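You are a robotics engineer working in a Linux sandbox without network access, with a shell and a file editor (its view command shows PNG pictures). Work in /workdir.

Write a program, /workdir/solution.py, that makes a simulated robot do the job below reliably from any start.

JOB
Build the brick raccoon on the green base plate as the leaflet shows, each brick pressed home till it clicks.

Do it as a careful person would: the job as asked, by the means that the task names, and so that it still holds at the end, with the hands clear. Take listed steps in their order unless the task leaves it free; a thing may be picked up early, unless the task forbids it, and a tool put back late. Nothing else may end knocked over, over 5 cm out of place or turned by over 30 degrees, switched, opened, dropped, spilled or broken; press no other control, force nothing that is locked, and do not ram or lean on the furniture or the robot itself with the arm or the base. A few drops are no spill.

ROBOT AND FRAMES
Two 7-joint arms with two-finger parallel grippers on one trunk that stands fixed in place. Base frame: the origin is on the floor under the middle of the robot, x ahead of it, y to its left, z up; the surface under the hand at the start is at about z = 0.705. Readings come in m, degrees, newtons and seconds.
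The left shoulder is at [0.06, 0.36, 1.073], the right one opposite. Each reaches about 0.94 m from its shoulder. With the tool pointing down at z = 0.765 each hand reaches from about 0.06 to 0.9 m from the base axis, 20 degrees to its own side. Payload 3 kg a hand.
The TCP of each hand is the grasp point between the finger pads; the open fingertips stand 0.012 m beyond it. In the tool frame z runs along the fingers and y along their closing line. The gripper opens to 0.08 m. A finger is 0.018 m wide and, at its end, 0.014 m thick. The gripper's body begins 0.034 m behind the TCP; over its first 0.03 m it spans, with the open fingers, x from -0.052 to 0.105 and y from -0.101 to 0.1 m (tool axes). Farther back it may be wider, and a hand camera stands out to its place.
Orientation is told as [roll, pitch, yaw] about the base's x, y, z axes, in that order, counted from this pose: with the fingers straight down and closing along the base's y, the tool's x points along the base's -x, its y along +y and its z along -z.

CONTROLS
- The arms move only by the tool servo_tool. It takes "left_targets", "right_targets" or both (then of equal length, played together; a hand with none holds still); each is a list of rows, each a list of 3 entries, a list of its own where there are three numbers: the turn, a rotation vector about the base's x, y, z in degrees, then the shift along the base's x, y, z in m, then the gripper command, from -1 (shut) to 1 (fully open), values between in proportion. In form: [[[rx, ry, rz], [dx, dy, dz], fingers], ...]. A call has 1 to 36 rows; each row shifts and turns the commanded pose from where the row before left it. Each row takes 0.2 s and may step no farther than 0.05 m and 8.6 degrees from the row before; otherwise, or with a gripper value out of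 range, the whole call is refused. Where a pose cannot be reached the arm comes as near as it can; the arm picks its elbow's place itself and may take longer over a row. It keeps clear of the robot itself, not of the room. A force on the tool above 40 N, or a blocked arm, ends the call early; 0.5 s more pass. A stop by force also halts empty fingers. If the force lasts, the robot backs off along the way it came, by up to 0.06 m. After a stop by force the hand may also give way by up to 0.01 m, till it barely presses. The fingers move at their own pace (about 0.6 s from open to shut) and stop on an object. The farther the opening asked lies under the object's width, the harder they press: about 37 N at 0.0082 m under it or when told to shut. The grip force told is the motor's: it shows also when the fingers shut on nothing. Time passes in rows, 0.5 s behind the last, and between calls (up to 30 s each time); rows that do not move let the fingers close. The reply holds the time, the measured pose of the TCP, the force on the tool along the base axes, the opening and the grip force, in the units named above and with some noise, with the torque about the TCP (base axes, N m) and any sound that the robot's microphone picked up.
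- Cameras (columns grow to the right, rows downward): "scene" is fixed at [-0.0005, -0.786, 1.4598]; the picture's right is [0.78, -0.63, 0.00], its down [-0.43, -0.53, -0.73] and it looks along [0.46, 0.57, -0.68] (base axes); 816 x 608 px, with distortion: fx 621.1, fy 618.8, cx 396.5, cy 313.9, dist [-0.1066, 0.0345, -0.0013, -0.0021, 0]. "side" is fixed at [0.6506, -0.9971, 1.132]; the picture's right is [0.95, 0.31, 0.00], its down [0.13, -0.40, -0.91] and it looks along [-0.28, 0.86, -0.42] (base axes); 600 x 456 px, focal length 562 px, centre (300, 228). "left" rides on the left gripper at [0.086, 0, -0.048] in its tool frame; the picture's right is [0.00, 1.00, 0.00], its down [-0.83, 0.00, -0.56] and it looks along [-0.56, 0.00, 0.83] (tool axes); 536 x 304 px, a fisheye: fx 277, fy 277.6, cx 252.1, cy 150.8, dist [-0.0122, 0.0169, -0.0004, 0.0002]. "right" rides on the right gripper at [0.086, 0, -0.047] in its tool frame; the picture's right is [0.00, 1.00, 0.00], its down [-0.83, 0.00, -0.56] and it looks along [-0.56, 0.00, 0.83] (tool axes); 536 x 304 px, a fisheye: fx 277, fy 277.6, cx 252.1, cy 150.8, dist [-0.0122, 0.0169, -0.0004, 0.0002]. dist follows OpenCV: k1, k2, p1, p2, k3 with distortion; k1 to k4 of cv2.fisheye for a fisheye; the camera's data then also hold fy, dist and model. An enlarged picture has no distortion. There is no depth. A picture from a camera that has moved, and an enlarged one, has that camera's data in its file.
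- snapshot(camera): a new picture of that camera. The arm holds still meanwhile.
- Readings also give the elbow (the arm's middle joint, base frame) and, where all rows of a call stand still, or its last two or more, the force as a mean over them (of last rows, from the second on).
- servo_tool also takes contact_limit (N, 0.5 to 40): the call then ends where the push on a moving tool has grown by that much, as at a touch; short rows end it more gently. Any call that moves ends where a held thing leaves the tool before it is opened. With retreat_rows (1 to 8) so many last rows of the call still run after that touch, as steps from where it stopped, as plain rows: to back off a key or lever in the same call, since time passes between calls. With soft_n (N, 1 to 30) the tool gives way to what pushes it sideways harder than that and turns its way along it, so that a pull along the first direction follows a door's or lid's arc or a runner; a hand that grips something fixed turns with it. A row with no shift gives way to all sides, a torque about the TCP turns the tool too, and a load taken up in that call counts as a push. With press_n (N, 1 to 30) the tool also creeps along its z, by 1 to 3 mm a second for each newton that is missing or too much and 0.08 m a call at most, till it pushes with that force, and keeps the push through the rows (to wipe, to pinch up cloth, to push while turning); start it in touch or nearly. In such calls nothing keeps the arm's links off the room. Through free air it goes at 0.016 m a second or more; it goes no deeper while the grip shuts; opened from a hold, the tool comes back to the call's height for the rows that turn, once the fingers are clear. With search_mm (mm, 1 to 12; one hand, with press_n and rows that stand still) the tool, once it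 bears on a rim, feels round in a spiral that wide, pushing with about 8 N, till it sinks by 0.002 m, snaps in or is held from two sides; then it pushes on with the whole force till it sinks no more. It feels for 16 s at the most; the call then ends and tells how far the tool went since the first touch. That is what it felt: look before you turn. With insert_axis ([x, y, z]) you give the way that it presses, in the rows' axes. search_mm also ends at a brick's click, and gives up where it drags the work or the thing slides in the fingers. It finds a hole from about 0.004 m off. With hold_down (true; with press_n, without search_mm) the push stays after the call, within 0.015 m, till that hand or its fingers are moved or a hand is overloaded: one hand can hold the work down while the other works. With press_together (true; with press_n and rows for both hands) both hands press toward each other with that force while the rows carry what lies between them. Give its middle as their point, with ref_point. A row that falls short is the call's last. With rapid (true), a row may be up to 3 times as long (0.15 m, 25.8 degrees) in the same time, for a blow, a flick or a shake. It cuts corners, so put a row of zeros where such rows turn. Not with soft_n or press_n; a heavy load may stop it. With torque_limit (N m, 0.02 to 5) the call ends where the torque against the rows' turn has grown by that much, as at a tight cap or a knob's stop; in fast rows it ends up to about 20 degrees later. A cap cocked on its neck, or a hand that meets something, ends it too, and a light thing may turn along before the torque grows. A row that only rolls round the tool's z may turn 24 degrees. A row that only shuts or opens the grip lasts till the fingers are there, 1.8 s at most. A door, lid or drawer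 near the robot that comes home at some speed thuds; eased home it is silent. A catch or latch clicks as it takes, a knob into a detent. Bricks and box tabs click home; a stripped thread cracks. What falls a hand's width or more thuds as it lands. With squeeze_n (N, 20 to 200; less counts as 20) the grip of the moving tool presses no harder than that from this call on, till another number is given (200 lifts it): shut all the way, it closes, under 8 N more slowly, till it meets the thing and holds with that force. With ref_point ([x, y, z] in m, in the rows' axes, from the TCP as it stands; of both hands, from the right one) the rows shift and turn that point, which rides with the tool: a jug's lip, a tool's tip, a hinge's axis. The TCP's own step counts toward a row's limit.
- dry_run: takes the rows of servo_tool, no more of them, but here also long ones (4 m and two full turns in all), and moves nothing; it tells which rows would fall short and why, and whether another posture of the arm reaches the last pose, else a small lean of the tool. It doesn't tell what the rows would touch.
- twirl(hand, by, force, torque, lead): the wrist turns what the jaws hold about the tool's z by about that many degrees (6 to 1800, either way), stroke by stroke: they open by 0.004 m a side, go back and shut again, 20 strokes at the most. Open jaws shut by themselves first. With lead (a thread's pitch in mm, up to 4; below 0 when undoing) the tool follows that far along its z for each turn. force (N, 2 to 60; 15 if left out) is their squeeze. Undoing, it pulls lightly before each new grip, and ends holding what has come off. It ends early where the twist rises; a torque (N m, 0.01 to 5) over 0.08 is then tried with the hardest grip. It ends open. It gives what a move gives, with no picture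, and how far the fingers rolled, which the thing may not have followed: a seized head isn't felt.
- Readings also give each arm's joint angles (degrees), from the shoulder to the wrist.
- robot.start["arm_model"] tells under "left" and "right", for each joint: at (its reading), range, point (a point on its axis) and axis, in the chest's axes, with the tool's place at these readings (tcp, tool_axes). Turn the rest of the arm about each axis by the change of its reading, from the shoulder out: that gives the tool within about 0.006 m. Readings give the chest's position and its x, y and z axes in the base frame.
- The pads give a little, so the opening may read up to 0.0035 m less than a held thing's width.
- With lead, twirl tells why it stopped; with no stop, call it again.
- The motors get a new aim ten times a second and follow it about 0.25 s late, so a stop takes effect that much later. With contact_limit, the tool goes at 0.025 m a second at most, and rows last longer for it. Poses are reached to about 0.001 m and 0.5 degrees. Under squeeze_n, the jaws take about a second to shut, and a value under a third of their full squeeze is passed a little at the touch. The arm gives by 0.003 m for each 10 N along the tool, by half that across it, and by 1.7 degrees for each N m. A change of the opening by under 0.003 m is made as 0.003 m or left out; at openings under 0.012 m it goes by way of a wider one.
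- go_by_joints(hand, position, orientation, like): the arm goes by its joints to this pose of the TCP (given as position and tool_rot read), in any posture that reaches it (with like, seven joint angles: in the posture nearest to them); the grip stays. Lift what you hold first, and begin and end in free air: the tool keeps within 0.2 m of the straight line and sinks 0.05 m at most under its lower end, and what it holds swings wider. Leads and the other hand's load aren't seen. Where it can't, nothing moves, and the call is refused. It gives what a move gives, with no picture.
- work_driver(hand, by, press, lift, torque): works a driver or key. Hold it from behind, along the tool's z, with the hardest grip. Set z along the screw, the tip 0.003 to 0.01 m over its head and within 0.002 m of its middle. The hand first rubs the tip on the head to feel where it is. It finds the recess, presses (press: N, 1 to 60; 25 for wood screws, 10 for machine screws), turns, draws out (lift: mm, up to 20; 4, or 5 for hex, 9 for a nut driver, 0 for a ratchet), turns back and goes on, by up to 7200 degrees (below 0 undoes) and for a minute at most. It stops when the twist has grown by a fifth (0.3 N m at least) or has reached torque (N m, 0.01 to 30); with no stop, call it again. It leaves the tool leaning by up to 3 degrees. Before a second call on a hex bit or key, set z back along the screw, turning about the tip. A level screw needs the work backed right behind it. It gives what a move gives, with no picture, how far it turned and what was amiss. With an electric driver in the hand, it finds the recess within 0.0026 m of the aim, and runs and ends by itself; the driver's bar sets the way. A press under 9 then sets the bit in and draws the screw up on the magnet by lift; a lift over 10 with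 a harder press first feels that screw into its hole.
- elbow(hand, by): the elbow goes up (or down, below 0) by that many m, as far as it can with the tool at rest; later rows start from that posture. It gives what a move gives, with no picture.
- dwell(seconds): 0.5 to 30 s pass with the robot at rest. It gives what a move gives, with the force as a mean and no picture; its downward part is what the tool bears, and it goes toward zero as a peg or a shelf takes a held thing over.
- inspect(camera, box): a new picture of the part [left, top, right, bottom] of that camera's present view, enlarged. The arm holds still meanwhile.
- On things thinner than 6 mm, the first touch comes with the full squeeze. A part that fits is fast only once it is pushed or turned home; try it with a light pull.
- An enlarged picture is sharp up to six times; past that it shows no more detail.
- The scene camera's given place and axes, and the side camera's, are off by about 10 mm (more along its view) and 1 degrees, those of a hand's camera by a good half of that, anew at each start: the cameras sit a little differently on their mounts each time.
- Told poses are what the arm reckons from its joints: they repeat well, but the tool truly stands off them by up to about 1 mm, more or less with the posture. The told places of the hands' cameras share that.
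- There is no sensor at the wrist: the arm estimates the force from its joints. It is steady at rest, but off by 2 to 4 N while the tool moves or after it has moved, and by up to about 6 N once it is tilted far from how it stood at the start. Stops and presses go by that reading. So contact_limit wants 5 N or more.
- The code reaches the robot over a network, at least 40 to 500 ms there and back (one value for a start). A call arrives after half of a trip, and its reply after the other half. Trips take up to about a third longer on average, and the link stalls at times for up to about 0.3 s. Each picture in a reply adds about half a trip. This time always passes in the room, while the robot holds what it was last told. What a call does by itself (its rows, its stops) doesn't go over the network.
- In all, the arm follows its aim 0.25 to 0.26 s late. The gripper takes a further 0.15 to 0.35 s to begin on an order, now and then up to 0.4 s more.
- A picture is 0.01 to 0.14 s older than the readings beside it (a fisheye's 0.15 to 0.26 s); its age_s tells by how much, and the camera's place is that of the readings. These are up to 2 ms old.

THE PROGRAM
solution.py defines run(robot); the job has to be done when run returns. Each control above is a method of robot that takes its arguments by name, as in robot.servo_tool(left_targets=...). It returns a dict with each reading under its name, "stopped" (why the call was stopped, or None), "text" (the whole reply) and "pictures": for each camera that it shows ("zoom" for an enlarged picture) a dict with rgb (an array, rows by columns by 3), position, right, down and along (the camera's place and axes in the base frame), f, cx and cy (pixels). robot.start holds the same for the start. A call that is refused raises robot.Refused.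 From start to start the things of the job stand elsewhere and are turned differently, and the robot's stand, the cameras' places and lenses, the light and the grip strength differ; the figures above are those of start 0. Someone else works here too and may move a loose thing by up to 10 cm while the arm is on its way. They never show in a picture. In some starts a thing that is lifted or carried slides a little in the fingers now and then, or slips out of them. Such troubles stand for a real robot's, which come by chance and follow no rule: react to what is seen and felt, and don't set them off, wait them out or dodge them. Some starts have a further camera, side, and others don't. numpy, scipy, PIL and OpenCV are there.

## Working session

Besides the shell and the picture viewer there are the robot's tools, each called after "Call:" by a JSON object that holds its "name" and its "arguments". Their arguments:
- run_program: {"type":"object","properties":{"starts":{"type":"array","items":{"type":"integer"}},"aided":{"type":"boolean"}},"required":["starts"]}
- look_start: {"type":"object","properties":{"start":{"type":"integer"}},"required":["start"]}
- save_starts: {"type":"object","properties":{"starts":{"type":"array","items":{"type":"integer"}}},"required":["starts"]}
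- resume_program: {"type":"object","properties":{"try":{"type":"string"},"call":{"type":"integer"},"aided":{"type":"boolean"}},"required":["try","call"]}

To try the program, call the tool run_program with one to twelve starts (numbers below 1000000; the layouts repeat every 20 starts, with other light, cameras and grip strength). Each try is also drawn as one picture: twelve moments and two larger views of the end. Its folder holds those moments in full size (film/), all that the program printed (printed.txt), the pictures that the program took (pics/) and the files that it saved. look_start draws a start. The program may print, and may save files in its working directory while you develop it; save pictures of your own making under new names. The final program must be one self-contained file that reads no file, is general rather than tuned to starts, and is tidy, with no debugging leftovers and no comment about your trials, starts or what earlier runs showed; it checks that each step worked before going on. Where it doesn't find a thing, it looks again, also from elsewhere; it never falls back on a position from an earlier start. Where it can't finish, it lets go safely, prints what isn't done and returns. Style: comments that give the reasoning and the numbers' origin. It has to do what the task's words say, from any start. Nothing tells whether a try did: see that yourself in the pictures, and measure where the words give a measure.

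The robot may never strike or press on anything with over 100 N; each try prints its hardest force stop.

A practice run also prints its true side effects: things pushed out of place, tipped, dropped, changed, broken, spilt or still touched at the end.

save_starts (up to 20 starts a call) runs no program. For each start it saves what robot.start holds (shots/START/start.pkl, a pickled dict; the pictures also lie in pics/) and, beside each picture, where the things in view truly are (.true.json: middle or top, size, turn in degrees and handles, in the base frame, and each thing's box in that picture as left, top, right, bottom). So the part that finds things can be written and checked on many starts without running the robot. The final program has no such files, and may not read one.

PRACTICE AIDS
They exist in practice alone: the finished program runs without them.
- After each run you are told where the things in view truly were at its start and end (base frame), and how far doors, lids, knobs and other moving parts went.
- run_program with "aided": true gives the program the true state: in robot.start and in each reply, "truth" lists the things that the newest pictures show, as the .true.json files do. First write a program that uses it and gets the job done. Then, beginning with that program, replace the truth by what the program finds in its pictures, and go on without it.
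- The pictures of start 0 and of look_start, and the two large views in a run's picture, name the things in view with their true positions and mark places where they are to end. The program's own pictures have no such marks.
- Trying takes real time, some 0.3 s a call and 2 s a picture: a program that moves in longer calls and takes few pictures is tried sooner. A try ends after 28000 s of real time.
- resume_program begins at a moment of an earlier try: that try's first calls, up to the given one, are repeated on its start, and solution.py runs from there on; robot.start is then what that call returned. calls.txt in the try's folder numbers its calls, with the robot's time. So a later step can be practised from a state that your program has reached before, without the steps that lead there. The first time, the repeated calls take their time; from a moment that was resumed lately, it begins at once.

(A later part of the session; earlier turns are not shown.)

```bash
cd /workdir && ls && wc -l src/*.py && cat mk.sh && ls dev && cat src/60_build.py
```

```text
dev
mk.sh
pics
runs
shots
solution.py
src
start0
view
   146 src/10_geometry.py
    31 src/12_raccoon.py
   195 src/20_vision.py
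   119 src/22_search.py
   168 src/24_bricks.py
    76 src/26_table.py
   111 src/28_strays.py
   181 src/30_scene.py
   199 src/40_arm.py
   356 src/50_plan.py
   548 src/60_build.py
  2130 total
#!/bin/bash
cd /workdir; cat src/*.py "$@" > solution.py; python -c "import ast;ast.parse(open('solution.py').read())" && wc -l solution.py
creep.py
dbg.py
dr.py
dv.py
e1.py
e2.py
e3.py
e4.py
e5.py
e6.py
e7.py
e_slip.py
e_two.py
ed.py
exp_drop.py
explib.py
lat.py
mont.py
res.py
rp.py
show.sh
ss.sh
stats.py
sum.py
sv.py
t1.py
t10.py
t11.py
t2.py
t3.py
t4.py
t5.py
t6.py
t7.py
t8.py
t9.py
t_resc.py
t_stray.py
t_syn.py
t_top.py
z1.py
z2.py


# Where a brick is tried, along the tool's x and y, if it lands on top of the studs. It finds its way onto them
# from about 0.8 mm off, and the pictures are least sure along x, toward the camera.
NUDGES = sorted(lattice(2.8 * MM, 1.4 * MM, step=0.7 * MM), key=lambda shift: norm(shift * [1, 1.5, 0]))
SEATED = 2 * MM         # a brick that is on its studs but not yet home stands 2.7 to 3.5 mm high
STUD_FORCE = 2.7        # newtons; each stud takes 2.5 to 2.7 to go in
HARDEST = 33.0          # newtons; at 40 the robot stops the arm, and a little before that the pads start to slide


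# What a push came to: whether the brick clicked, whether the studs have at least taken it, and where the TCP was
# at the first touch.
Push = collections.namedtuple("Push", "clicked taken touch")


class Stuck(Exception):
    """The job can't go on."""


def held_pose(view, arm, shape, expected, blockers):
    """Fit of the brick in the fingers. It can have slid along the pads and turned about the closing line only."""
    model, axes = MODELS[shape], arm.tool[:3, :3]
    starts = [spun(expected, a, axes[:, 1], arm.tool[:3, 3]) for a in (0, -4, 4, -8, 8, -13, 13, -19, 19, -26, 26)]
    found = EdgeMaps(view, arm.tool[:3, 3], 0.45 * MM).best(model, starts, lattice(12 * MM, 0, 10 * MM, MM) @ axes.T, 3, blockers)
    fits = [fit_model(model, start, [view], [3 * MM, 0.7 * MM, 3 * MM, 0.1, 3, 0.2], axes, blockers=blockers)
            for start in [expected] + [T for _, T in found]]
    # On a long brick, a fit one stud off is nearly as good; the grip as it was last seen has the benefit of the doubt.
    turned = max(fits, key=lambda fit: fit.quality - 5 * norm(fit.pose[:3, 3] - expected[:3, 3]))
    # From the camera's side, 4 degrees of turn can look like 0.4 mm of shift. So the known turn stands unless
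    # it fits worse, and clearly so if the brick has not slid.
    start = pose(carry(turned.pose, model.middle) - expected[:3, :3] @ model.middle, expected[:3, :3])
    same = fit_model(model, start, [view], [3 * MM, 0.7 * MM, 3 * MM, 0.1, 0.03, 0.2], axes, blockers=blockers)
    slid = norm((same.pose - expected)[:3, 3]) > 1.8 * MM
    return same if same.quality > turned.quality - (0.08 if slid else 0.2) else turned


class Builder:
    """Does the job: looks the table over, then fetches and presses brick after brick."""

    def __init__(self, robot):
        self.link = Link(robot)
        self.arms = [Arm(self.link, "left"), Arm(self.link, "right")]
        self.active = None
        self.scene = self.planner = None
        self.move = None        # the move under way
        self.held = None        # its brick while that is in the hand, with its pose in the tool frame
        self.sightings = 0      # how many pictures have shown it so
        self.fresh = []         # the bricks seen from close by since anything was last touched
        self.hanging = False    # whether the last picture showed the building lifted by the held brick

    # Moving about

    def park(self, arm):
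        rest = tool_pose((0.42, arm.sign * 0.5, 1.05))
        if self.planner:
            arm.follow(self.planner.route(arm, rest, self.load()))
        else:
            arm.go(rest)
        if arm.wound_up:
            arm.unwind()
        arm.raise_elbow()

    def load(self):
        """Points of the held brick in the tool frame."""
        return carry(self.held.pose, self.held.solid.hull) if self.held else np.zeros((0, 3))

    def travel(self, arm, goal, opening=None, rest=1):
        """Go to a pose over all that is in the way. Only one arm is over the work at a time."""
        if self.active not in (None, arm):
            self.park(self.active)
        self.active = arm
        arm.opening = arm.opening if opening is None else opening
        arrived = arm.follow(self.planner.route(arm, goal, self.load()) + [goal] * rest)
        if not arrived and arm.wound_up:
            self.park(arm)
            arrived = arm.follow(self.planner.route(arm, goal, self.load()) + [goal] * rest)
        arm.raise_elbow()
        return arrived

    def rise(self, arm, by):
        return arm.go(pose(by * UP) @ arm.aim, pace=0.025)

    # Looking

    def overlook(self, arm, point, radius=0.23):
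        """A view from 0.36 m above. With the hand pitched by 20 degrees, the camera looks nearly straight down."""
        goal = arm.drawn_in(tool_pose((point[0] + 0.02, point[1], self.scene.table + 0.305), 0, 20))
        self.travel(arm, goal, None if self.held else WIDEST, rest=2)
        return Colours(arm.look(np.append(point[:2], self.scene.table), radius))

    @staticmethod
    def lifted_clear(tool, boxes):
        """The pose, raised till the open hand is 10 mm clear of the boxes."""
        while clearance(carry(tool, hand_points(WIDEST)), boxes) < 0.01:
            tool = pose(0.01 * UP) @ tool
        return tool

    def look_round(self, point):
        """Views of a point from four sides, 0.27 m off and 44 degrees from the vertical."""
        arm, views = self.arm_for(point), []
        for twist in (-135, -45, 45, 135):
            tool = tool_pose((0, 0, 0), arm.bearing(point) - 45 * arm.sign + twist, -10)
            camera = tool @ arm.mount
            tool = arm.drawn_in(pose(point - 0.27 * camera[:3, 2] - camera[:3, 3]) @ tool)
            self.travel(arm, self.lifted_clear(tool, np.vstack([self.scene.boxes(), self.scene.clutter])), WIDEST, rest=2)
            views.append(Colours(arm.look(point, 0.085)))
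        return views

    def find_plate(self):
        """A first place for the plate, from the left hand sweeping the middle of the table."""
        arm, table = self.arms[0], 0.705
        self.active = arm
        for x, y in ((0.62, 0.0), (0.55, 0.0), (0.62, 0.2), (0.6, -0.15), (0.42, 0.0)):
            arm.go(arm.drawn_in(tool_pose((x - 0.12, y + 0.1, 1.03), 0, 5)), rest=2)
            fit = find_bare_plate(arm.look(np.array([x, y, table]), 0.27), table)
            if fit:
                return pose(np.append(fit.pose[:2, 3], table), yaw=yaw_of(fit.pose))
        raise Stuck("the green plate was not found")

    def calibrate(self, arm):
        """Find how the arm's camera sits on its hand, from four slanted views of the bare plate."""
        for _ in range(3):
            plate, views, plates = self.scene.plate[:3, 3], [], []
            for yaw, pitch, roll in ((0, 0, 20), (-45, 12, 0), (0, 0, -20), (45, -12, 0)):
                tool = tool_pose((0, 0, 0), arm.bearing(plate) / 2 + yaw, pitch, roll)
                camera = tool @ arm.mount
                self.travel(arm, arm.drawn_in(pose(plate - 0.23 * camera[:3, 2] - camera[:3, 3]) @ tool), rest=2)
                view = arm.look(plate, 0.115)
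                fit = find_bare_plate(view, self.scene.table)
                if fit:
                    views.append(view)
                    plates.append(fit.pose)
            if len(views) == 4:
                correction, found, miss = solve_mount(views, plates)
                if miss < 0.6 * MM:
                    arm.correction, self.scene.plate = correction, found
                    return found[2, 3]
            # The views disagree: the plate may have been moved meanwhile.
            fit = find_bare_plate(self.overlook(arm, plate).view, self.scene.table)
            if fit:
                self.scene.plate = pose(np.append(fit.pose[:2, 3], self.scene.table), yaw=yaw_of(fit.pose))
        raise Stuck(f"the {arm.side} camera could not be calibrated on the plate")

    def survey(self):
        """Calibrate the cameras and find the plate, the trays, the bricks and what else stands on the table."""
        self.park(self.arms[1])
        scene = self.scene = Scene(self.find_plate())
        self.planner = Planner(scene, self.arms)
        levels, above, behind = [], [], []
        for arm in self.arms:
            levels.append(self.calibrate(arm))
            plate = scene.plate[:3, 3]
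            for y in (0.09, 0.3, 0.51):
                above.append((self.overlook(arm, plate + [-0.09, arm.sign * y, 0]), arm.fingers()))
            self.travel(arm, arm.drawn_in(tool_pose((plate[0] + 0.02, plate[1] + arm.sign * 0.25, 1.05))), rest=2)
            behind.append((Colours(arm.look(plate + [0.15, arm.sign * 0.25, 0], 0.33)), arm.fingers()))
        scene.table = scene.plate[2, 3] = np.mean(levels)
        scene.trays = find_trays([colours for colours, _ in above], plate - [0.05, 0, 0], scene.table)
        for colours, fingers in above:
            scene.notice(colours, fingers, lambda points: scene.work_area(points, 0.045))
        known = scene.parts() + [brick.part for brick in scene.loose]
        scene.set_clutter(find_clutter([(colours, known + fingers) for colours, fingers in above + behind],
                                       plate * [1, 0, 1], scene.table))
        self.planner.face()
        if scene.missing():
            self.search(fallen=False)

    def arm_for(self, point):
        """The arm that is at work if it can look down on the point, or else the one on that side."""
        over = tool_pose((point[0], point[1], self.scene.table + 0.2))
        if self.active and self.active.slack(over) > 0.02 and self.active.sign * point[1] > -0.2:
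            return self.active
        return self.arms[int(point[1] < 0)]

    def study(self, point, doubted=None):
        """Look at a point from all round for the missing bricks, and for a brick there that may not stand as thought."""
        scene = self.scene
        sights = self.look_round(point)
        if doubted in scene.loose:
            scene.loose.remove(doubted)
            scene.name_colours()
        found = scene.find_fallen(sights, point)
        self.fresh += found
        if doubted and not doubted.stray and all(norm(doubted.middle - brick.middle) > 0.03 for brick in found):
            scene.loose.append(doubted)     # nothing fits better, so the sight from above stands
            scene.name_colours()

    def search(self, around=None, fallen=True):
        """Look for the missing bricks, upright or also fallen: first around a point, then all over the table."""
        scene, studied = self.scene, []
        rows = [np.mean([T[0, 3] for T in scene.trays] or [scene.plate[0, 3]]) + x for x in (-0.06, 0.06)]
        points = [np.array([x, y, scene.table]) for x in rows for y in (0.0, 0.28, 0.55, -0.28, -0.55)]
        if around is not None:
            points = [around] + sorted(points, key=lambda point: norm(point - around))
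        for point in points:
            arm, before = self.arm_for(point), list(scene.loose)
            colours = self.overlook(arm, point, 0.2)
            if norm((point - scene.plate[:3, 3])[:2]) < 0.15:
                scene.track(colours, arm.fingers()) or scene.track(colours, arm.fingers(), wide=True)
            seen, patches = scene.notice(colours, arm.fingers(), lambda points: scene.work_area(points, 0.07))
            if fallen:
                # From above, a brick on its side or top can pass for an upright one, though with a poor fit.
                for brick in seen:
                    if (brick.quality < 0.75 or scene.missing()) and not any(map(brick.overlaps, before)):
                        self.study(brick.middle, brick)
                for places in (patches, scene.hiding_places()):
                    for place in sorted(places, key=lambda place: norm((place - point)[:2])):
                        new = all(norm(place - other) > 0.045 for other in studied)
                        if scene.missing() and new and norm((place - point)[:2]) < 0.16:
                            studied.append(place)
                            self.study(place)
            if not scene.missing():
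                return

    def examine(self, move):
        """Look at the move's brick and its neighbours from 0.1 m above, with the hand turned as it will grip."""
        arm, brick, scene = move.arm, move.brick, self.scene
        if arm.wound_up and arm is self.active:
            self.park(arm)
        if brick.stray:
            return self.recheck(brick)
        self.travel(arm, self.lifted_clear(pose(0.09 * UP) @ brick.pose @ move.grip.pose, scene.boxes()), move.opening, rest=2)
        colours = Colours(arm.look(brick.middle, brick.solid.high[0] + 0.065))
        seen, _ = scene.notice(colours, arm.fingers(), lambda points: np.linalg.norm(points - brick.middle, axis=-1) < 0.075)
        self.fresh += seen
        if not any(other.overlaps(brick) for other in seen):
            if brick in scene.loose:
                scene.loose.remove(brick)
            self.search(brick.middle)

    def recheck(self, brick):
        """Study a brick that may lie any way up, and search for it if it isn't there."""
        self.study(brick.middle, brick)
        if self.scene.missing():
            self.search(brick.middle)

    def find_building(self, arm):
        """Find the plate again after it was moved."""
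        plate = self.scene.plate[:3, 3]
        for shift in ((-0.03, 0, 0), (-0.08, 0.08, 0), (0.03, -0.08, 0)):
            colours = self.overlook(arm, plate + shift, 0.2)
            fit = self.scene.track(colours, self.in_the_way(arm)) or self.scene.track(colours, self.in_the_way(arm), wide=True)
            if fit:
                return fit
        raise Stuck("the plate was not found again")

    def in_the_way(self, arm):
        return arm.fingers() + ([(self.held.solid, arm.tool @ self.held.pose)] if self.held else [])

    # Handling

    def holding(self, move):
        """The pads give, so the opening reads up to 3.5 mm less than the brick's width; they may also miss its studs."""
        return -4 * MM - STUD_HEIGHT * move.brick.stray < move.arm.width - move.grip.width < 1.5 * MM

    def pick(self, move):
        arm, brick = move.arm, move.brick
        tool = brick.pose @ move.grip.pose
        # The fingers come down along the faces that they will hold, from 10 mm over the brick.
        upward = UP - tool[2, 1] * tool[:3, 1]
        height = carry(brick.pose, brick.solid.hull)[:, 2].max() + 0.01 - carry(tool, hand_points(move.opening))[:, 2].min()
        self.fresh = []
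        there = self.travel(arm, pose(height * upward / upward[2]) @ tool, move.opening) and arm.go(tool, contact_limit=9)
        if there:
            arm.go(arm.aim, opening=SHUT)
        if not (there and self.holding(move)):
            touched = arm.width > 5 * MM
            arm.go(arm.aim, opening=move.opening)
            self.rise(arm, 0.04)
            if touched:
                self.recheck(brick)
            return False
        self.scene.loose.remove(brick)
        # The pads have turned the brick square to them and centred it; its lean about the closing line has stayed.
        lean = turn_vector(inverse(arm.tool)[:3, :3] @ tool[:3, :3])[1]
        brick.pose = pose(axes=turn((0, 1, 0), lean)) @ inverse(move.grip.pose)
        self.move, self.held, self.sightings = move, brick, 0
        return True

    def let_go(self, move):
        arm = move.arm
        arm.go(arm.aim, opening=move.grip.width + RELEASE, rest=1)
        self.held, self.hanging = None, False

    def lost(self, move):
        """The brick has slipped out; it will lie somewhere below."""
        self.held = None
        move.arm.opening = WIDEST
        self.search(move.arm.tool[:3, 3])

    def sight(self, arm):
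        """A view that takes in the held brick and what is under it: all from 12 to 66 degrees off the tool's axis."""
        return Colours(arm.look(carry(arm.tool, (0.01, 0, 0.045)), 0.06))

    def measure_grip(self, arm, view):
        """Update the held brick's pose in the fingers; False if it can't be made out."""
        brick = self.held
        fit = held_pose(view, arm, brick.shape, arm.tool @ brick.pose, arm.fingers() + self.scene.parts())
        if fit.quality < 0.4:
            return False
        # One picture tells the pose to about 0.4 mm. Unless the brick has slid, the mean of all counts.
        seen = inverse(arm.tool) @ fit.pose
        apart = np.linalg.norm(carry(seen, brick.solid.corners) - carry(brick.pose, brick.solid.corners), axis=1).max()
        self.sightings = self.sightings + 1 if apart < 1.8 * MM else 1
        brick.pose = blend(brick.pose, seen, 1 / min(self.sightings, 3))
        return True

    def set_down(self, move):
        """Put the held brick on the move's free spot."""
        arm, brick, scene = move.arm, self.held, self.scene
        self.travel(arm, pose(0.035 * UP) @ move.goal @ inverse(brick.pose), rest=2)
        if self.holding(move):
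            if not brick.stray:
                self.measure_grip(arm, self.sight(arm).view)
            arm.go(pose(0.3 * MM * UP) @ move.goal @ inverse(brick.pose), contact_limit=8)
        if not self.holding(move):
            return self.lost(move)
        self.let_go(move)
        self.rise(arm, 0.03)
        brick.pose, brick.quality = brick.solid.settled(move.goal, scene.floor_at(move.goal[:3, 3])), 0.0
        scene.loose.append(brick)
        if brick.stray:
            self.recheck(brick)

    def put_aside(self, move):
        """Put the held brick down wherever it can be taken anew."""
        arm, brick = move.arm, self.held
        over = Brick(brick.shape, arm.tool @ brick.pose, 1, 0, 0)
        held = Move(arm, over, move.grip._replace(pose=inverse(brick.pose)), move.opening, 0)
        detour = self.planner.shift(over, self.planner.stays_handy, [held])
        if detour is None:
            raise Stuck("no free spot to put a brick down on")
        self.set_down(detour)

    # Building

    def take_aim(self, arm, seat, colours):
        """From a picture: the pose of the TCP with the held brick in its seat, or None if the building isn't there."""
        scene = self.scene
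        fit = scene.track(colours, self.in_the_way(arm))
        if not fit:
            return None
        self.hanging = fit.pose[2, 3] > scene.table + 2.3 * MM
        # Brick and building are fitted in one picture, so most of the camera's error drops out between them.
        plate = scene.plate.copy()
        plate[2, 3] = scene.table if self.hanging else np.clip(fit.pose[2, 3], scene.table - MM, scene.table + MM)
        plate[:2, 3] = (carry(fit.pose, seat[:3, 3]) - plate[:3, :3] @ seat[:3, 3])[:2]
        return plate @ seat @ inverse(self.held.pose)

    def fit_to_press(self, move, tool):
        """Whether the brick still sits square in the fingers, and they will stay clear of the studs below."""
        grip = inverse(self.held.pose)
        room = clearance(carry(tool, hand_points(move.grip.width + RELEASE)), self.scene.boxes())
        square = -grip[2, 2] > np.cos(np.radians(1.5))
        return square and room > 0.8 * MM and 4 * MM < grip[2, 3] - TIP < 12.5 * MM and norm(grip[:2, 3]) < 6 * MM

    def place(self, move):
        """Bring the held brick to its slot and press it home. False if it has to be fetched anew."""
        arm, slot, scene = move.arm, move.slot, self.scene
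        seat = inverse(scene.plate) @ move.goal
        away = sum(np.sign(slot.pose[0, 3] - other.pose[0, 3]) for other in scene.built
                   if other.step == slot.step and abs(other.pose[0, 3] - slot.pose[0, 3]) < 2.5 * PITCH)
        low, missed, unclear = False, [], 0
        for _ in range(30):
            if not low:
                self.travel(arm, pose(HOVER * UP) @ scene.plate @ seat @ inverse(self.held.pose))
            if not self.holding(move):
                self.lost(move)
                return False
            colours = self.sight(arm)
            unclear = 0 if self.measure_grip(arm, colours.view) else unclear + 1
            tool = self.take_aim(arm, seat, colours)
            hanging = bool(missed) and self.hanging
            if not hanging and (tool is None or norm((tool - arm.tool)[:2, 3]) > 5 * MM):
                if low:
                    self.rise(arm, HOVER)
                elif tool is None:
                    self.find_building(arm)
                low = False
                continue
            if not hanging and (unclear > 1 or not self.fit_to_press(move, tool)):
                self.put_aside(move)
                return False
            # On the way down the brick keeps 1.2 mm off a neighbour, so as not to land on its edge.
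            beside = pose(1.2 * MM * away * scene.plate[:3, 0]) @ tool
            if not low:
                low = arm.go(pose((HOVER - 3 * MM) * UP) @ beside, pose(7 * MM * UP) @ beside, contact_limit=8)
                continue
            if hanging:
                # The studs had taken the brick after all, so it goes straight down from here.
                tool = pose(np.append(arm.tool[:2, 3], tool[2, 3]), arm.tool[:3, :3])
                push = self.press(arm, tool, len(slot.seats))._replace(taken=True)
            else:
                tool = blend(tool, beside, 0.15)
                nudge = next((shift for shift in NUDGES if all(norm(shift - miss) > 0.45 * MM for miss in missed)), NUDGES[0])
                arm.home_in(pose(5.5 * MM * UP) @ tool @ pose(nudge), 0.3 * MM, 4)
                push = self.press(arm, tool @ pose(nudge), len(slot.seats))
            if push.taken and self.finish(move, seat, push.clicked):
                return True
            missed.append(carry(inverse(tool), push.touch) * [1, 1, 0])
            arm.go(pose(7 * MM * UP) @ beside)
        raise Stuck(f"could not seat {slot}")

    def press(self, arm, tool, studs):
        """Push toward the pose that the tool has with the brick home, a few newtons more each call, and ease off.

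        It ends at the click, or at 10 N more than so many studs take. A harder push on a brick that stands
        askew only levers the joints below it open.
        """
        # Under load the arm gives away from its shoulder too, the more the lower it works. With this much
        # inward travel the sideways push on the building stays under 2 N.
        inward = unit((arm.shoulder - tool[:3, 3]) * [1, 1, 0]) * (0.7 * (arm.shoulder[2] - tool[2, 3]) + 0.09)
        idle, before, touch = arm.force[2], self.link.sounds.copy(), None

        def push(depth, target=tool):
            load = max(0.0, depth + (arm.tool - tool)[2, 3] - 4 * MM)
            going = arm.go(pose(load * inward - depth * UP) @ target, pushing=True, pace=3 * MM)
            gap, heard = (arm.tool - tool)[2, 3], self.link.sounds - before
            # A click while the brick is still high comes from a joint farther down.
            return going and not heard["pop"], gap, heard["click"] > 0 and gap < SEATED

        depth = 0.0
        while True:
            going, gap, clicked = push(depth)
            force = arm.force[2]
            if touch is None and force - idle > 4:
                touch = arm.tool[:3, 3]
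            sunk = 0.0 if touch is None else touch[2] - arm.tool[2, 3]
            taken = gap < SEATED or gap < 3.8 * MM and sunk > 0.45 * MM
            if clicked or not going or not -SEATED < gap < 5.5 * MM or force > min(HARDEST, idle + 10 + STUD_FORCE * studs):
                break
            depth += (2.2 if force < 26 else 1.2) * MM      # the arm is a spring of about 2 N a millimetre
        if going and not clicked and gap < SEATED and self.held and self.held.shape == "slope":
            # Once it is let go, a slope has no studs on its low side to push on; so that side is tipped down now.
            _, gap, clicked = push(depth, tool @ self.held.pose @ pose(axes=turn((0, 1, 0), 4)) @ inverse(self.held.pose))
        if not clicked and gap < 5.5 * MM:
            _, gap, clicked = push(max(0.0, -gap), pose(tool[:3, 3], arm.aim[:3, :3]))     # it may yet give way
        arm.go(arm.tool, pushing=True, pace=6 * MM)
        return Push(clicked, taken or gap < SEATED, arm.tool[:3, 3] if touch is None else touch)

    def thumb(self, slot):
        """Push on a brick's studs with the shut fingertips till something clicks.

        A brick clicks only with all its studs home at once. A long one may lack a hair at either end, so after
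        its middle the outermost rows that it sits on are pushed by turns.
        """
        ends = [slot.seats[:, 0].min(), slot.seats[:, 0].max()] if slot.shape == "2x6" else []
        for offset in [0.0] + 3 * ends:
            choice = self.planner.thumb(slot, offset, self.active)
            if choice and self.travel(choice[0], pose(8 * MM * UP) @ choice[1], SHUT, rest=3):
                joined = self.link.joined
                self.press(*choice, len(slot.seats) / 3 if offset else len(slot.seats))
                self.rise(choice[0], 0.012)
                if self.link.joined > joined:
                    return True
        return False

    def shows_home(self, fit):
        """Whether a fit bears the newest brick out. At home over half of its edges match, 3 mm higher under a third."""
        return fit is not None and fit.of(fit.part == len(self.scene.built)) > 0.4

    def finish(self, move, seat, clicked):
        """Let go of a brick that the studs have taken and see it home. If that fails, take hold of it again."""
        arm, brick, scene = move.arm, self.held, self.scene
        self.let_go(move)
        self.rise(arm, 0.03)
        scene.count_built(len(scene.built) + 1)
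        for _ in range(2):
            home = self.shows_home(scene.track(self.sight(self.active), self.active.fingers()))
            if home and clicked:
                return True
            clicked = self.thumb(move.slot) or clicked
        if home or clicked and self.shows_home(self.find_building(self.active)):
            return True
        if clicked:
            raise Stuck(f"{move.slot} clicked but is not seen in its place")
        scene.count_built(len(scene.built) - 1)
        tool = pose(4 * MM * UP) @ scene.plate @ seat @ move.grip.pose
        self.travel(arm, pose(0.03 * UP) @ tool, move.grip.width + RELEASE)
        arm.go(tool, contact_limit=9)
        arm.go(arm.aim, opening=SHUT)
        brick.pose = inverse(move.grip.pose)
        self.held, self.sightings = brick, 0
        return False

    def firm_up(self):
        """A joint has come loose: push on the bricks that are free from above till all have clicked.

        The broadest go first, since a push on them reaches the most joints and can't lever any open.
        """
        for slot in 2 * sorted(self.scene.built[::-1], key=lambda slot: -len(slot.seats)):
            while self.link.joined < len(self.scene.built) and self.thumb(slot):
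                pass

    def fill(self, slot):
        searches = 0
        for _ in range(24):
            move = self.planner.next_move(slot)
            if move is None:
                searches += 1
                if searches > 2:
                    raise Stuck(f"no brick within reach for {slot}")
                self.search()
            elif move.brick not in self.fresh:
                self.examine(move)
            elif self.pick(move):
                if not move.slot:
                    self.set_down(move)
                elif self.place(move):
                    return
        raise Stuck(f"too many tries for {slot}")

    def build(self):
        unheard = 0
        for slot in RACCOON[len(self.scene.built):]:
            self.fill(slot)
            if len(self.scene.built) - self.link.joined > (0 if slot is RACCOON[-1] else unheard):
                self.firm_up()
            unheard = len(self.scene.built) - self.link.joined
        if unheard > 0:
            raise Stuck("a joint has not clicked")

    def withdraw(self):
        """Let go of what is still held, without a fall, and take the hands away from the work."""
        arm = self.active
        if self.held and self.hanging:
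            arm.go(pose(-8 * MM * UP) @ arm.aim, contact_limit=6)
        elif self.held:
            with contextlib.suppress(Stuck):
                self.put_aside(self.move)
        if self.held:
            arm.go(pose(np.append(arm.aim[:2, 3], self.scene.table), arm.aim[:3, :3]), contact_limit=6)
            self.let_go(self.move)
            self.rise(arm, 0.03)
        self.park(arm)


def run(robot):
    builder = Builder(robot)
    try:
        builder.survey()
        builder.build()
        print("The raccoon is built; all its bricks have clicked.")
    except (Stuck, robot.Refused) as reason:
        built = builder.scene.built if builder.scene else []
        print(f"Not finished: {reason}.", *(f"Not built: {slot}." for slot in RACCOON if slot not in built), sep="\n")
    with contextlib.suppress(Stuck, robot.Refused):
        builder.withdraw()
```

```bash
cd /workdir && cat src/30_scene.py src/28_strays.py
```

```text
CLUTTER_HEIGHT = 0.27   # taken for all other things on the table: the top of the leaflet, the tallest of them


def box_of(solid, T):
    """The upright box round a solid: x, y, heading (radians), half length, half width and the height of its top."""
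    points = carry(T, solid.hull)
    middle, length, width, heading = box_round(points)
    return (*middle, np.radians(heading), length / 2, width / 2, points[:, 2].max())


def level_gaps(points, boxes):
    """How far each point is outside each box, seen from above."""
    dx, dy = (points[:, None, k] - boxes[:, k] for k in (0, 1))
    c, s = np.cos(boxes[:, 2]), np.sin(boxes[:, 2])
    return np.maximum(np.abs(dx * c + dy * s) - boxes[:, 3], np.abs(dy * c - dx * s) - boxes[:, 4])


def clearance(points, boxes):
    """The least room between the points and the boxes, beside or above them."""
    if not len(boxes):
        return np.inf
    return float(np.maximum(level_gaps(points, boxes), points[:, None, 2] - boxes[:, 5]).min())


class Scene:
    """All that is known about the table: the plate with what is built on it, the loose bricks and the obstacles."""

    def __init__(self, plate):
        self.plate, self.table = plate, plate[2, 3]
        self.trays, self.loose, self.built = [], [], []
        self.clutter = np.zeros((0, 6))
        self.model = MODELS["plate"]

    def parts(self, slots=None):
        """The plate and the bricks on it as solids with their poses in the base frame."""
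        slots = self.built if slots is None else slots
        return [(SHAPES["plate"], self.plate)] + [(slot.solid, self.plate @ slot.pose) for slot in slots]

    def count_built(self, count):
        """Take the leaflet's first so many bricks as built."""
        self.built = RACCOON[:count]
        self.model = Model([(SHAPES["plate"], np.eye(4))] + [(slot.solid, slot.pose) for slot in self.built])
        self.name_colours()

    def floor_at(self, point):
        in_tray = any((np.abs(carry(inverse(T), point)[:2]) < TRAY_HALF).all() for T in self.trays)
        return self.table + TRAY_FLOOR * in_tray

    def rims(self):
        """The trays' rims as boxes, with 1 mm more each side for how well they are known."""
        boxes = []
        for T, axis, sign in itertools.product(self.trays, (0, 1), (1, -1)):
            middle = T[:2, 3] + sign * TRAY_HALF[axis] * T[:2, axis]
            boxes.append((*middle, np.radians(yaw_of(T) + 90 * axis), RIM_WIDTH / 2 + MM,
                          TRAY_HALF[1 - axis] + RIM_WIDTH / 2, self.table + RIM_HEIGHT))
        return boxes

    def floors(self):
        """The table's top and the trays' floors as boxes."""
        trays = [(*T[:2, 3], np.radians(yaw_of(T)), *TRAY_HALF, self.table + TRAY_FLOOR) for T in self.trays]
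        return np.array(trays + [(0, 0, 0, 2, 2, self.table)])

    def boxes(self, loose=None, slots=None):
        """Boxes round the rims, the building and the loose bricks: all as they are, or only those given."""
        bricks = [brick.part for brick in (self.loose if loose is None else loose)]
        return np.array(self.rims() + [box_of(*part) for part in self.parts(slots) + bricks])

    def set_clutter(self, cells):
        self.clutter = np.array([(x, y, 0, CELL / 2, CELL / 2, self.table + CLUTTER_HEIGHT) for x, y, _ in cells]).reshape(-1, 6)

    def work_area(self, points, margin=0.0):
        """Which points lie in the strip of the table that the trays and the plate take up, grown by the margin."""
        rows = [T[0, 3] + sign * TRAY_HALF[0] for T in self.trays for sign in (1, -1)]
        rows += [self.plate[0, 3] + reach for reach in ((-0.05, 0.05) if self.trays else (-0.2, 0.1))]
        return (points[..., 0] > min(rows) - margin) & (points[..., 0] < max(rows) + margin)

    def notice(self, colours, fingers, wanted):
        """Bring the loose bricks up to date from a view. Returns those seen in it and the unexplained patches."""
        view = colours.view
        for brick in list(self.loose):
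            inside = silhouette(view, brick.solid, brick.pose, -3 * MM, upper=True)
            if view.shows(view.project(brick.middle), 10) and inside.any() and colours.wood[inside].mean() > 0.5:
                self.loose.remove(brick)
        blockers = self.parts() + fingers + [brick.part for brick in self.loose if brick.stray]
        found, patches = find_bricks(colours, self.floor_at, wanted, blockers, self.loose)
        seen = []
        for brick in found:
            known = [other for other in self.loose if brick.overlaps(other)]
            if known and brick.grain > 0.7 * known[0].grain and brick.quality < known[0].quality - 0.08:
                # A poorer sight than the one before tells only about the colour.
                if known[0].shape == brick.shape:
                    known[0].shades += brick.shades
                continue
            if known and known[0].shape == brick.shape:
                brick.shades += known[0].shades
            self.loose = [other for other in self.loose if other not in known] + [brick]
            seen.append(brick)
        self.name_colours()
        return seen, patches

    def find_fallen(self, sights, point):
        """Add the missing bricks that views from all round a point show, whichever way up; returns them."""
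        found = []
        for _ in self.missing():
            sure = [brick for brick in self.loose if brick.quality > 0.66 or brick in found]
            known = self.parts() + [brick.part for brick in sure if norm(brick.middle - point) < 0.25]
            bricks = [AllRound(sights, point, known, colour).find(shape, self.table) for colour, shape in self.missing()]
            brick = max(filter(None, bricks), key=lambda brick: brick.quality, default=None)
            if brick is None:
                break
            floor = self.floor_at(brick.middle)
            brick.stray = np.abs(carry(brick.pose, brick.solid.corners[brick.solid.corners[:, 2] < MM])[:, 2] - floor).max() > 2 * MM
            if not brick.stray:
                brick.pose = pose(np.append(brick.pose[:2, 3], floor), yaw=yaw_of(brick.pose))
            self.loose = [other for other in self.loose if not other.overlaps(brick)] + [brick]
            self.name_colours()
            found.append(brick)
        return found

    def hiding_places(self):
        """Places on the plate and on the building, where a fallen brick doesn't stand out from above."""
        places = carry(self.plate, [(x, 0, 0) for x in (-0.05, 0.0, 0.05)] + list(itertools.product((-0.045, 0.045), (-0.04, 0.04), [0])))
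        boxes = np.array([box_of(*part) for part in self.parts()])
        places[:, 2] = np.where(level_gaps(places, boxes) < 5 * MM, boxes[:, 5], self.table).max(1) + 0.012
        return list(places)

    def name_colours(self):
        """Deal out the colours that are still wanted of each shape by the bricks' brightness."""
        for shape in QUARTERS:
            bricks = [brick for brick in self.loose if brick.shape == shape]
            wanted = [slot.colour for slot in RACCOON if slot.shape == shape and slot not in self.built]
            for brick in bricks:
                brick.colour = None
            if bricks and wanted:
                costs = np.array([[brick.unlikeness(colour) ** 2 for colour in wanted] for brick in bricks])
                for row, column in zip(*linear_sum_assignment(costs)):
                    bricks[row].colour = wanted[column] if costs[row, column] < 0.27 ** 2 else None

    def missing(self):
        """Colour and shape of each brick that is still to be built and hasn't been found."""
        wanted = collections.Counter((slot.colour, slot.shape) for slot in RACCOON[len(self.built):])
        return list((wanted - collections.Counter((brick.colour, brick.shape) for brick in self.loose)).elements())

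    def borders_agree(self, colours, plate, blockers):
        """Whether the green ends where this pose puts the plate's sides; the studs alone fit a whole pitch off too."""
        view, half = colours.view, SHAPES["plate"].high
        solids = [(slot.solid, plate @ slot.pose) for slot in self.built] + blockers
        for axis, sign, (outward, green) in itertools.product((0, 1), (1, -1), ((-4 * MM, 1), (13 * MM, 0))):
            points = np.full((15, 3), PLATE_HEIGHT)
            points[:, axis], points[:, 1 - axis] = sign * (half[axis] + outward), np.linspace(-0.85, 0.85, 15) * half[1 - axis]
            points = carry(plate, points)
            points = points[view.shows(view.project(points), 4)]
            for solid, T in solids:
                points = points[~solid.hides(carry(inverse(T), points), carry(inverse(T), view.eye), 3 * MM)]
            if len(points) >= 4 and abs(colours.at(colours.green, points).mean() - green) > 0.6:
                return False
        return True

    def track(self, colours, blockers, wide=False):
        """Find the building in a view, near its last place or (wide) anywhere. Returns the fit, or None."""
        view = colours.view
        blockers = blockers + [brick.part for brick in self.loose if norm(brick.middle - self.plate[:3, 3]) < 0.15]
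        starts, shifts = [spun(self.plate, a) for a in (0, -2, 2, -4, 4)], lattice(9 * MM, 9 * MM)
        if wide:
            rows, columns = np.nonzero(colours.green)
            green = view.on_level(np.stack([columns, rows], 1), self.table + PLATE_HEIGHT)
            green = green[(np.linalg.norm(green - self.plate[:3, 3], axis=1) < 0.2) & self.work_area(green, 0.08)]
            if len(green) < 200:
                return None
            middle = pose(np.append(np.median(green[:, :2], 0), self.table), self.plate[:3, :3])
            starts, shifts = [spun(middle, a) for a in range(-90, 90, 3)], lattice(0.04, 0.04, step=2 * MM)
        best = None
        for _, start in EdgeMaps(view, carry(self.plate, self.model.middle)).best(self.model, starts, shifts, 2 + 3 * wide, blockers):
            fit = fit_model(self.model, start, [view], [4 * MM, 4 * MM, MM, 0.3, 0.3, 3], reach=2 * MM, blockers=blockers)
            if fit.quality > (best.quality if best else 0.5) and self.borders_agree(colours, fit.pose, blockers):
                best = fit
        if best:
            self.plate = pose(np.append(best.pose[:2, 3], self.table), yaw=yaw_of(best.pose))
        return best


class AllRound:
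    """Views of one place from several sides, for finding a fallen brick there, whichever way up it lies."""

    CUBE_TURNS = Rotation.create_group("O")
    # The search, stage by stage: how far off an edge still counts (pixels of 0.7 mm), how many poses go on, and
    # how often each of them is shaken.
    STAGES = ((6, 3000, 8), (6, 600, 25), (3, 150, 50), (1, 40, 80))

    def __init__(self, sights, point, known, colour):
        self.sights, self.point, self.known, self.colour = sights, point, known, colour
        self.layers = []
        for colours in sights:
            edges = EdgeMaps(colours.view, point)
            view = edges.view
            # The bounds on the brightness are wide, as a black face may glare and a light one lie in shadow.
            shade = colours.brightness / colours.level
            body = colours.neutral & (shade < 0.55 if colour == "black" else shade > 0.33)
            green, body = (cv2.resize(mask.astype(np.float32), view.rgb.shape[:2], interpolation=cv2.INTER_AREA)
                           for mask in (colours.green, body))
            # Where a known brick shows, the fallen one may be before or behind it: that speaks for neither.
            taken = np.zeros(green.shape, bool)
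            for solid, T in known:
                taken |= silhouette(view, solid, T, 1.5 * MM) & (solid is not SHAPES["plate"])
            maps, spread = edges.maps * ~taken * (cv2.blur(green, (5, 5)) < 0.9), {}
            for reach in range(1, 7):
                spread[reach] = np.maximum(maps, 0.35 * taken).astype(np.float32)
                maps = np.array([0.15 * m + 0.85 * cv2.dilate(m, np.ones((3, 3))) for m in maps])
            body[taken] = 0.5
            self.layers.append((view, spread, cv2.GaussianBlur(body, (0, 0), 2)))

    @staticmethod
    def pixels(view, q):
        """Rows and columns of points in the camera's frame."""
        return tuple((q[..., k] / q[..., 2] * np.float32(view.f) + np.float32(view.centre[k] + 0.5))
                     .astype(np.int32).clip(0, len(view.rgb) - 1) for k in (1, 0))

    def rate(self, model, turns, middles, reach):
        """How well edges and colours bear out the model, for each of its turns about and places of its middle."""
        solid, total = model.parts[0][0], 0.0
        use = model.stud < (0 if reach > 1 else np.inf)
        points = np.vstack([model.points[use] - solid.middle, 0.75 * (solid.corners - solid.middle), [(0, 0, 0)]])
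        count, holes = use.sum(), model.stud[use] >= 0
        for view, spread, body in self.layers:
            axes = (turns.as_matrix().transpose(0, 2, 1) @ view.pose[:3, :3]).astype(np.float32)
            centres = ((middles - view.eye) @ view.pose[:3, :3]).astype(np.float32)
            q = points.astype(np.float32) @ axes + centres[:, None]
            rows, columns = self.pixels(view, q)
            along = model.tangents[use].astype(np.float32) @ axes
            along = along[..., :2] - q[:, :count, :2] * (along[..., 2:] / q[:, :count, 2:])
            layer = EdgeMaps.layer(along[..., 0], -along[..., 1], holes)
            sight = -(axes @ unit(centres)[..., None])[..., 0]
            facing = np.maximum(sight @ model.face_a[use].T, sight @ model.face_b[use].T) > model.least_slant[use]
            total += (spread[reach][layer, rows[:, :count], columns[:, :count]] * facing).sum(1) / facing.sum(1)
            total += 0.5 * body[rows[:, count:], columns[:, count:]].mean(1)
        return total

    def places(self, floor):
        """Random places for a brick's middle: off the floor, outside the known things, and in the brick's colour."""
        places = self.point + CHANCE.uniform(-0.07, 0.07, (300000, 3))
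        places = places[places[:, 2] > floor + 7 * MM]
        colour = sum(body[self.pixels(view, (places - view.eye) @ view.pose[:3, :3])] for view, _, body in self.layers)
        places = places[np.argsort(-colour)[:15000]]
        for solid, T in self.known:
            places = places[solid.outside(carry(inverse(T), places)) > 6 * MM]
        return places[:2000]

    def guess(self, solid, places):
        """The solid's likeliest pose, from random ones that are shaken at random and keep what rates better."""
        sparse, middles = Model([(solid, np.eye(4))], 8 * MM, 6), places.repeat(10, 0)
        turns = Rotation.from_quat(CHANCE.normal(size=(len(middles), 4)))
        for reach, count, shakes in self.STAGES:
            ratings = self.rate(sparse, turns, middles, reach)
            best = np.argsort(-ratings)[:count]
            ratings, turns, middles, count = ratings[best], turns[best], middles[best], len(best)
            for _ in range(shakes):
                steps = CHANCE.normal(size=(2, count, 3)) * CHANCE.uniform(0.12, 0.6, (2, count, 1)) * (reach + 1) * MM
                # Now and then a pose is laid on another face, as the outline may fit that way too.
                flips = self.CUBE_TURNS[CHANCE.integers(24, size=count)].as_rotvec() * (CHANCE.random((count, 1)) < 0.2)
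                turned = Rotation.from_rotvec(steps[0] / solid.high[0]) * turns * Rotation.from_rotvec(flips)
                rated = self.rate(sparse, turned, middles + steps[1], reach)
                better = (rated > ratings)[:, None]
                turns = Rotation.from_quat(np.where(better, turned.as_quat(), turns.as_quat()))
                middles, ratings = middles + better * steps[1], np.maximum(rated, ratings)
        return pose(middles[ratings.argmax()], turns[int(ratings.argmax())].as_matrix()) @ pose(-solid.middle)

    def judge(self, shape, start):
        """Fit a guess. Returns the evidence for it, summed as in weigh, and the brick."""
        model, views = MODELS[shape], [colours.view for colours in self.sights]
        T = fit_model(model, start, views, [2 * MM] * 3 + [5] * 3, reach=2 * MM, blockers=self.known).pose
        # The arm's poses err by up to 1 mm, differently for each view; so each view is judged with that leeway.
        fits = [fit_model(model, T, [view], [0.7 * MM] * 3 + [0.5] * 3, blockers=self.known) for view in views]
        support = np.concatenate([fit.support for fit in fits] + [[0.0]])
        brick = Brick(shape, T, float(support.mean()), views[0].pixel_size(self.point), SHADES[self.colour])
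        return (support - 0.5).sum(), brick

    def find(self, shape, floor):
        """A brick of this shape, or None. A right pose has over 0.6 of its edges borne out, a wrong one about 0.4."""
        solid, places, judged = SHAPES[shape], self.places(floor), []
        if not len(places):
            return None
        # Turned over, a brick has the same edges; only the holes in its studs tell the two ways apart.
        over = pose(solid.middle, turn((1, 0, 0), 180)) @ pose(-solid.middle)
        for _ in range(3):
            start = self.guess(solid, places)
            judged += [self.judge(shape, start), self.judge(shape, start @ over)]
            brick = max(judged, key=lambda item: item[0])[1]
            if brick.quality > 0.66:
                break
        return brick if brick.quality > 0.56 else None
```

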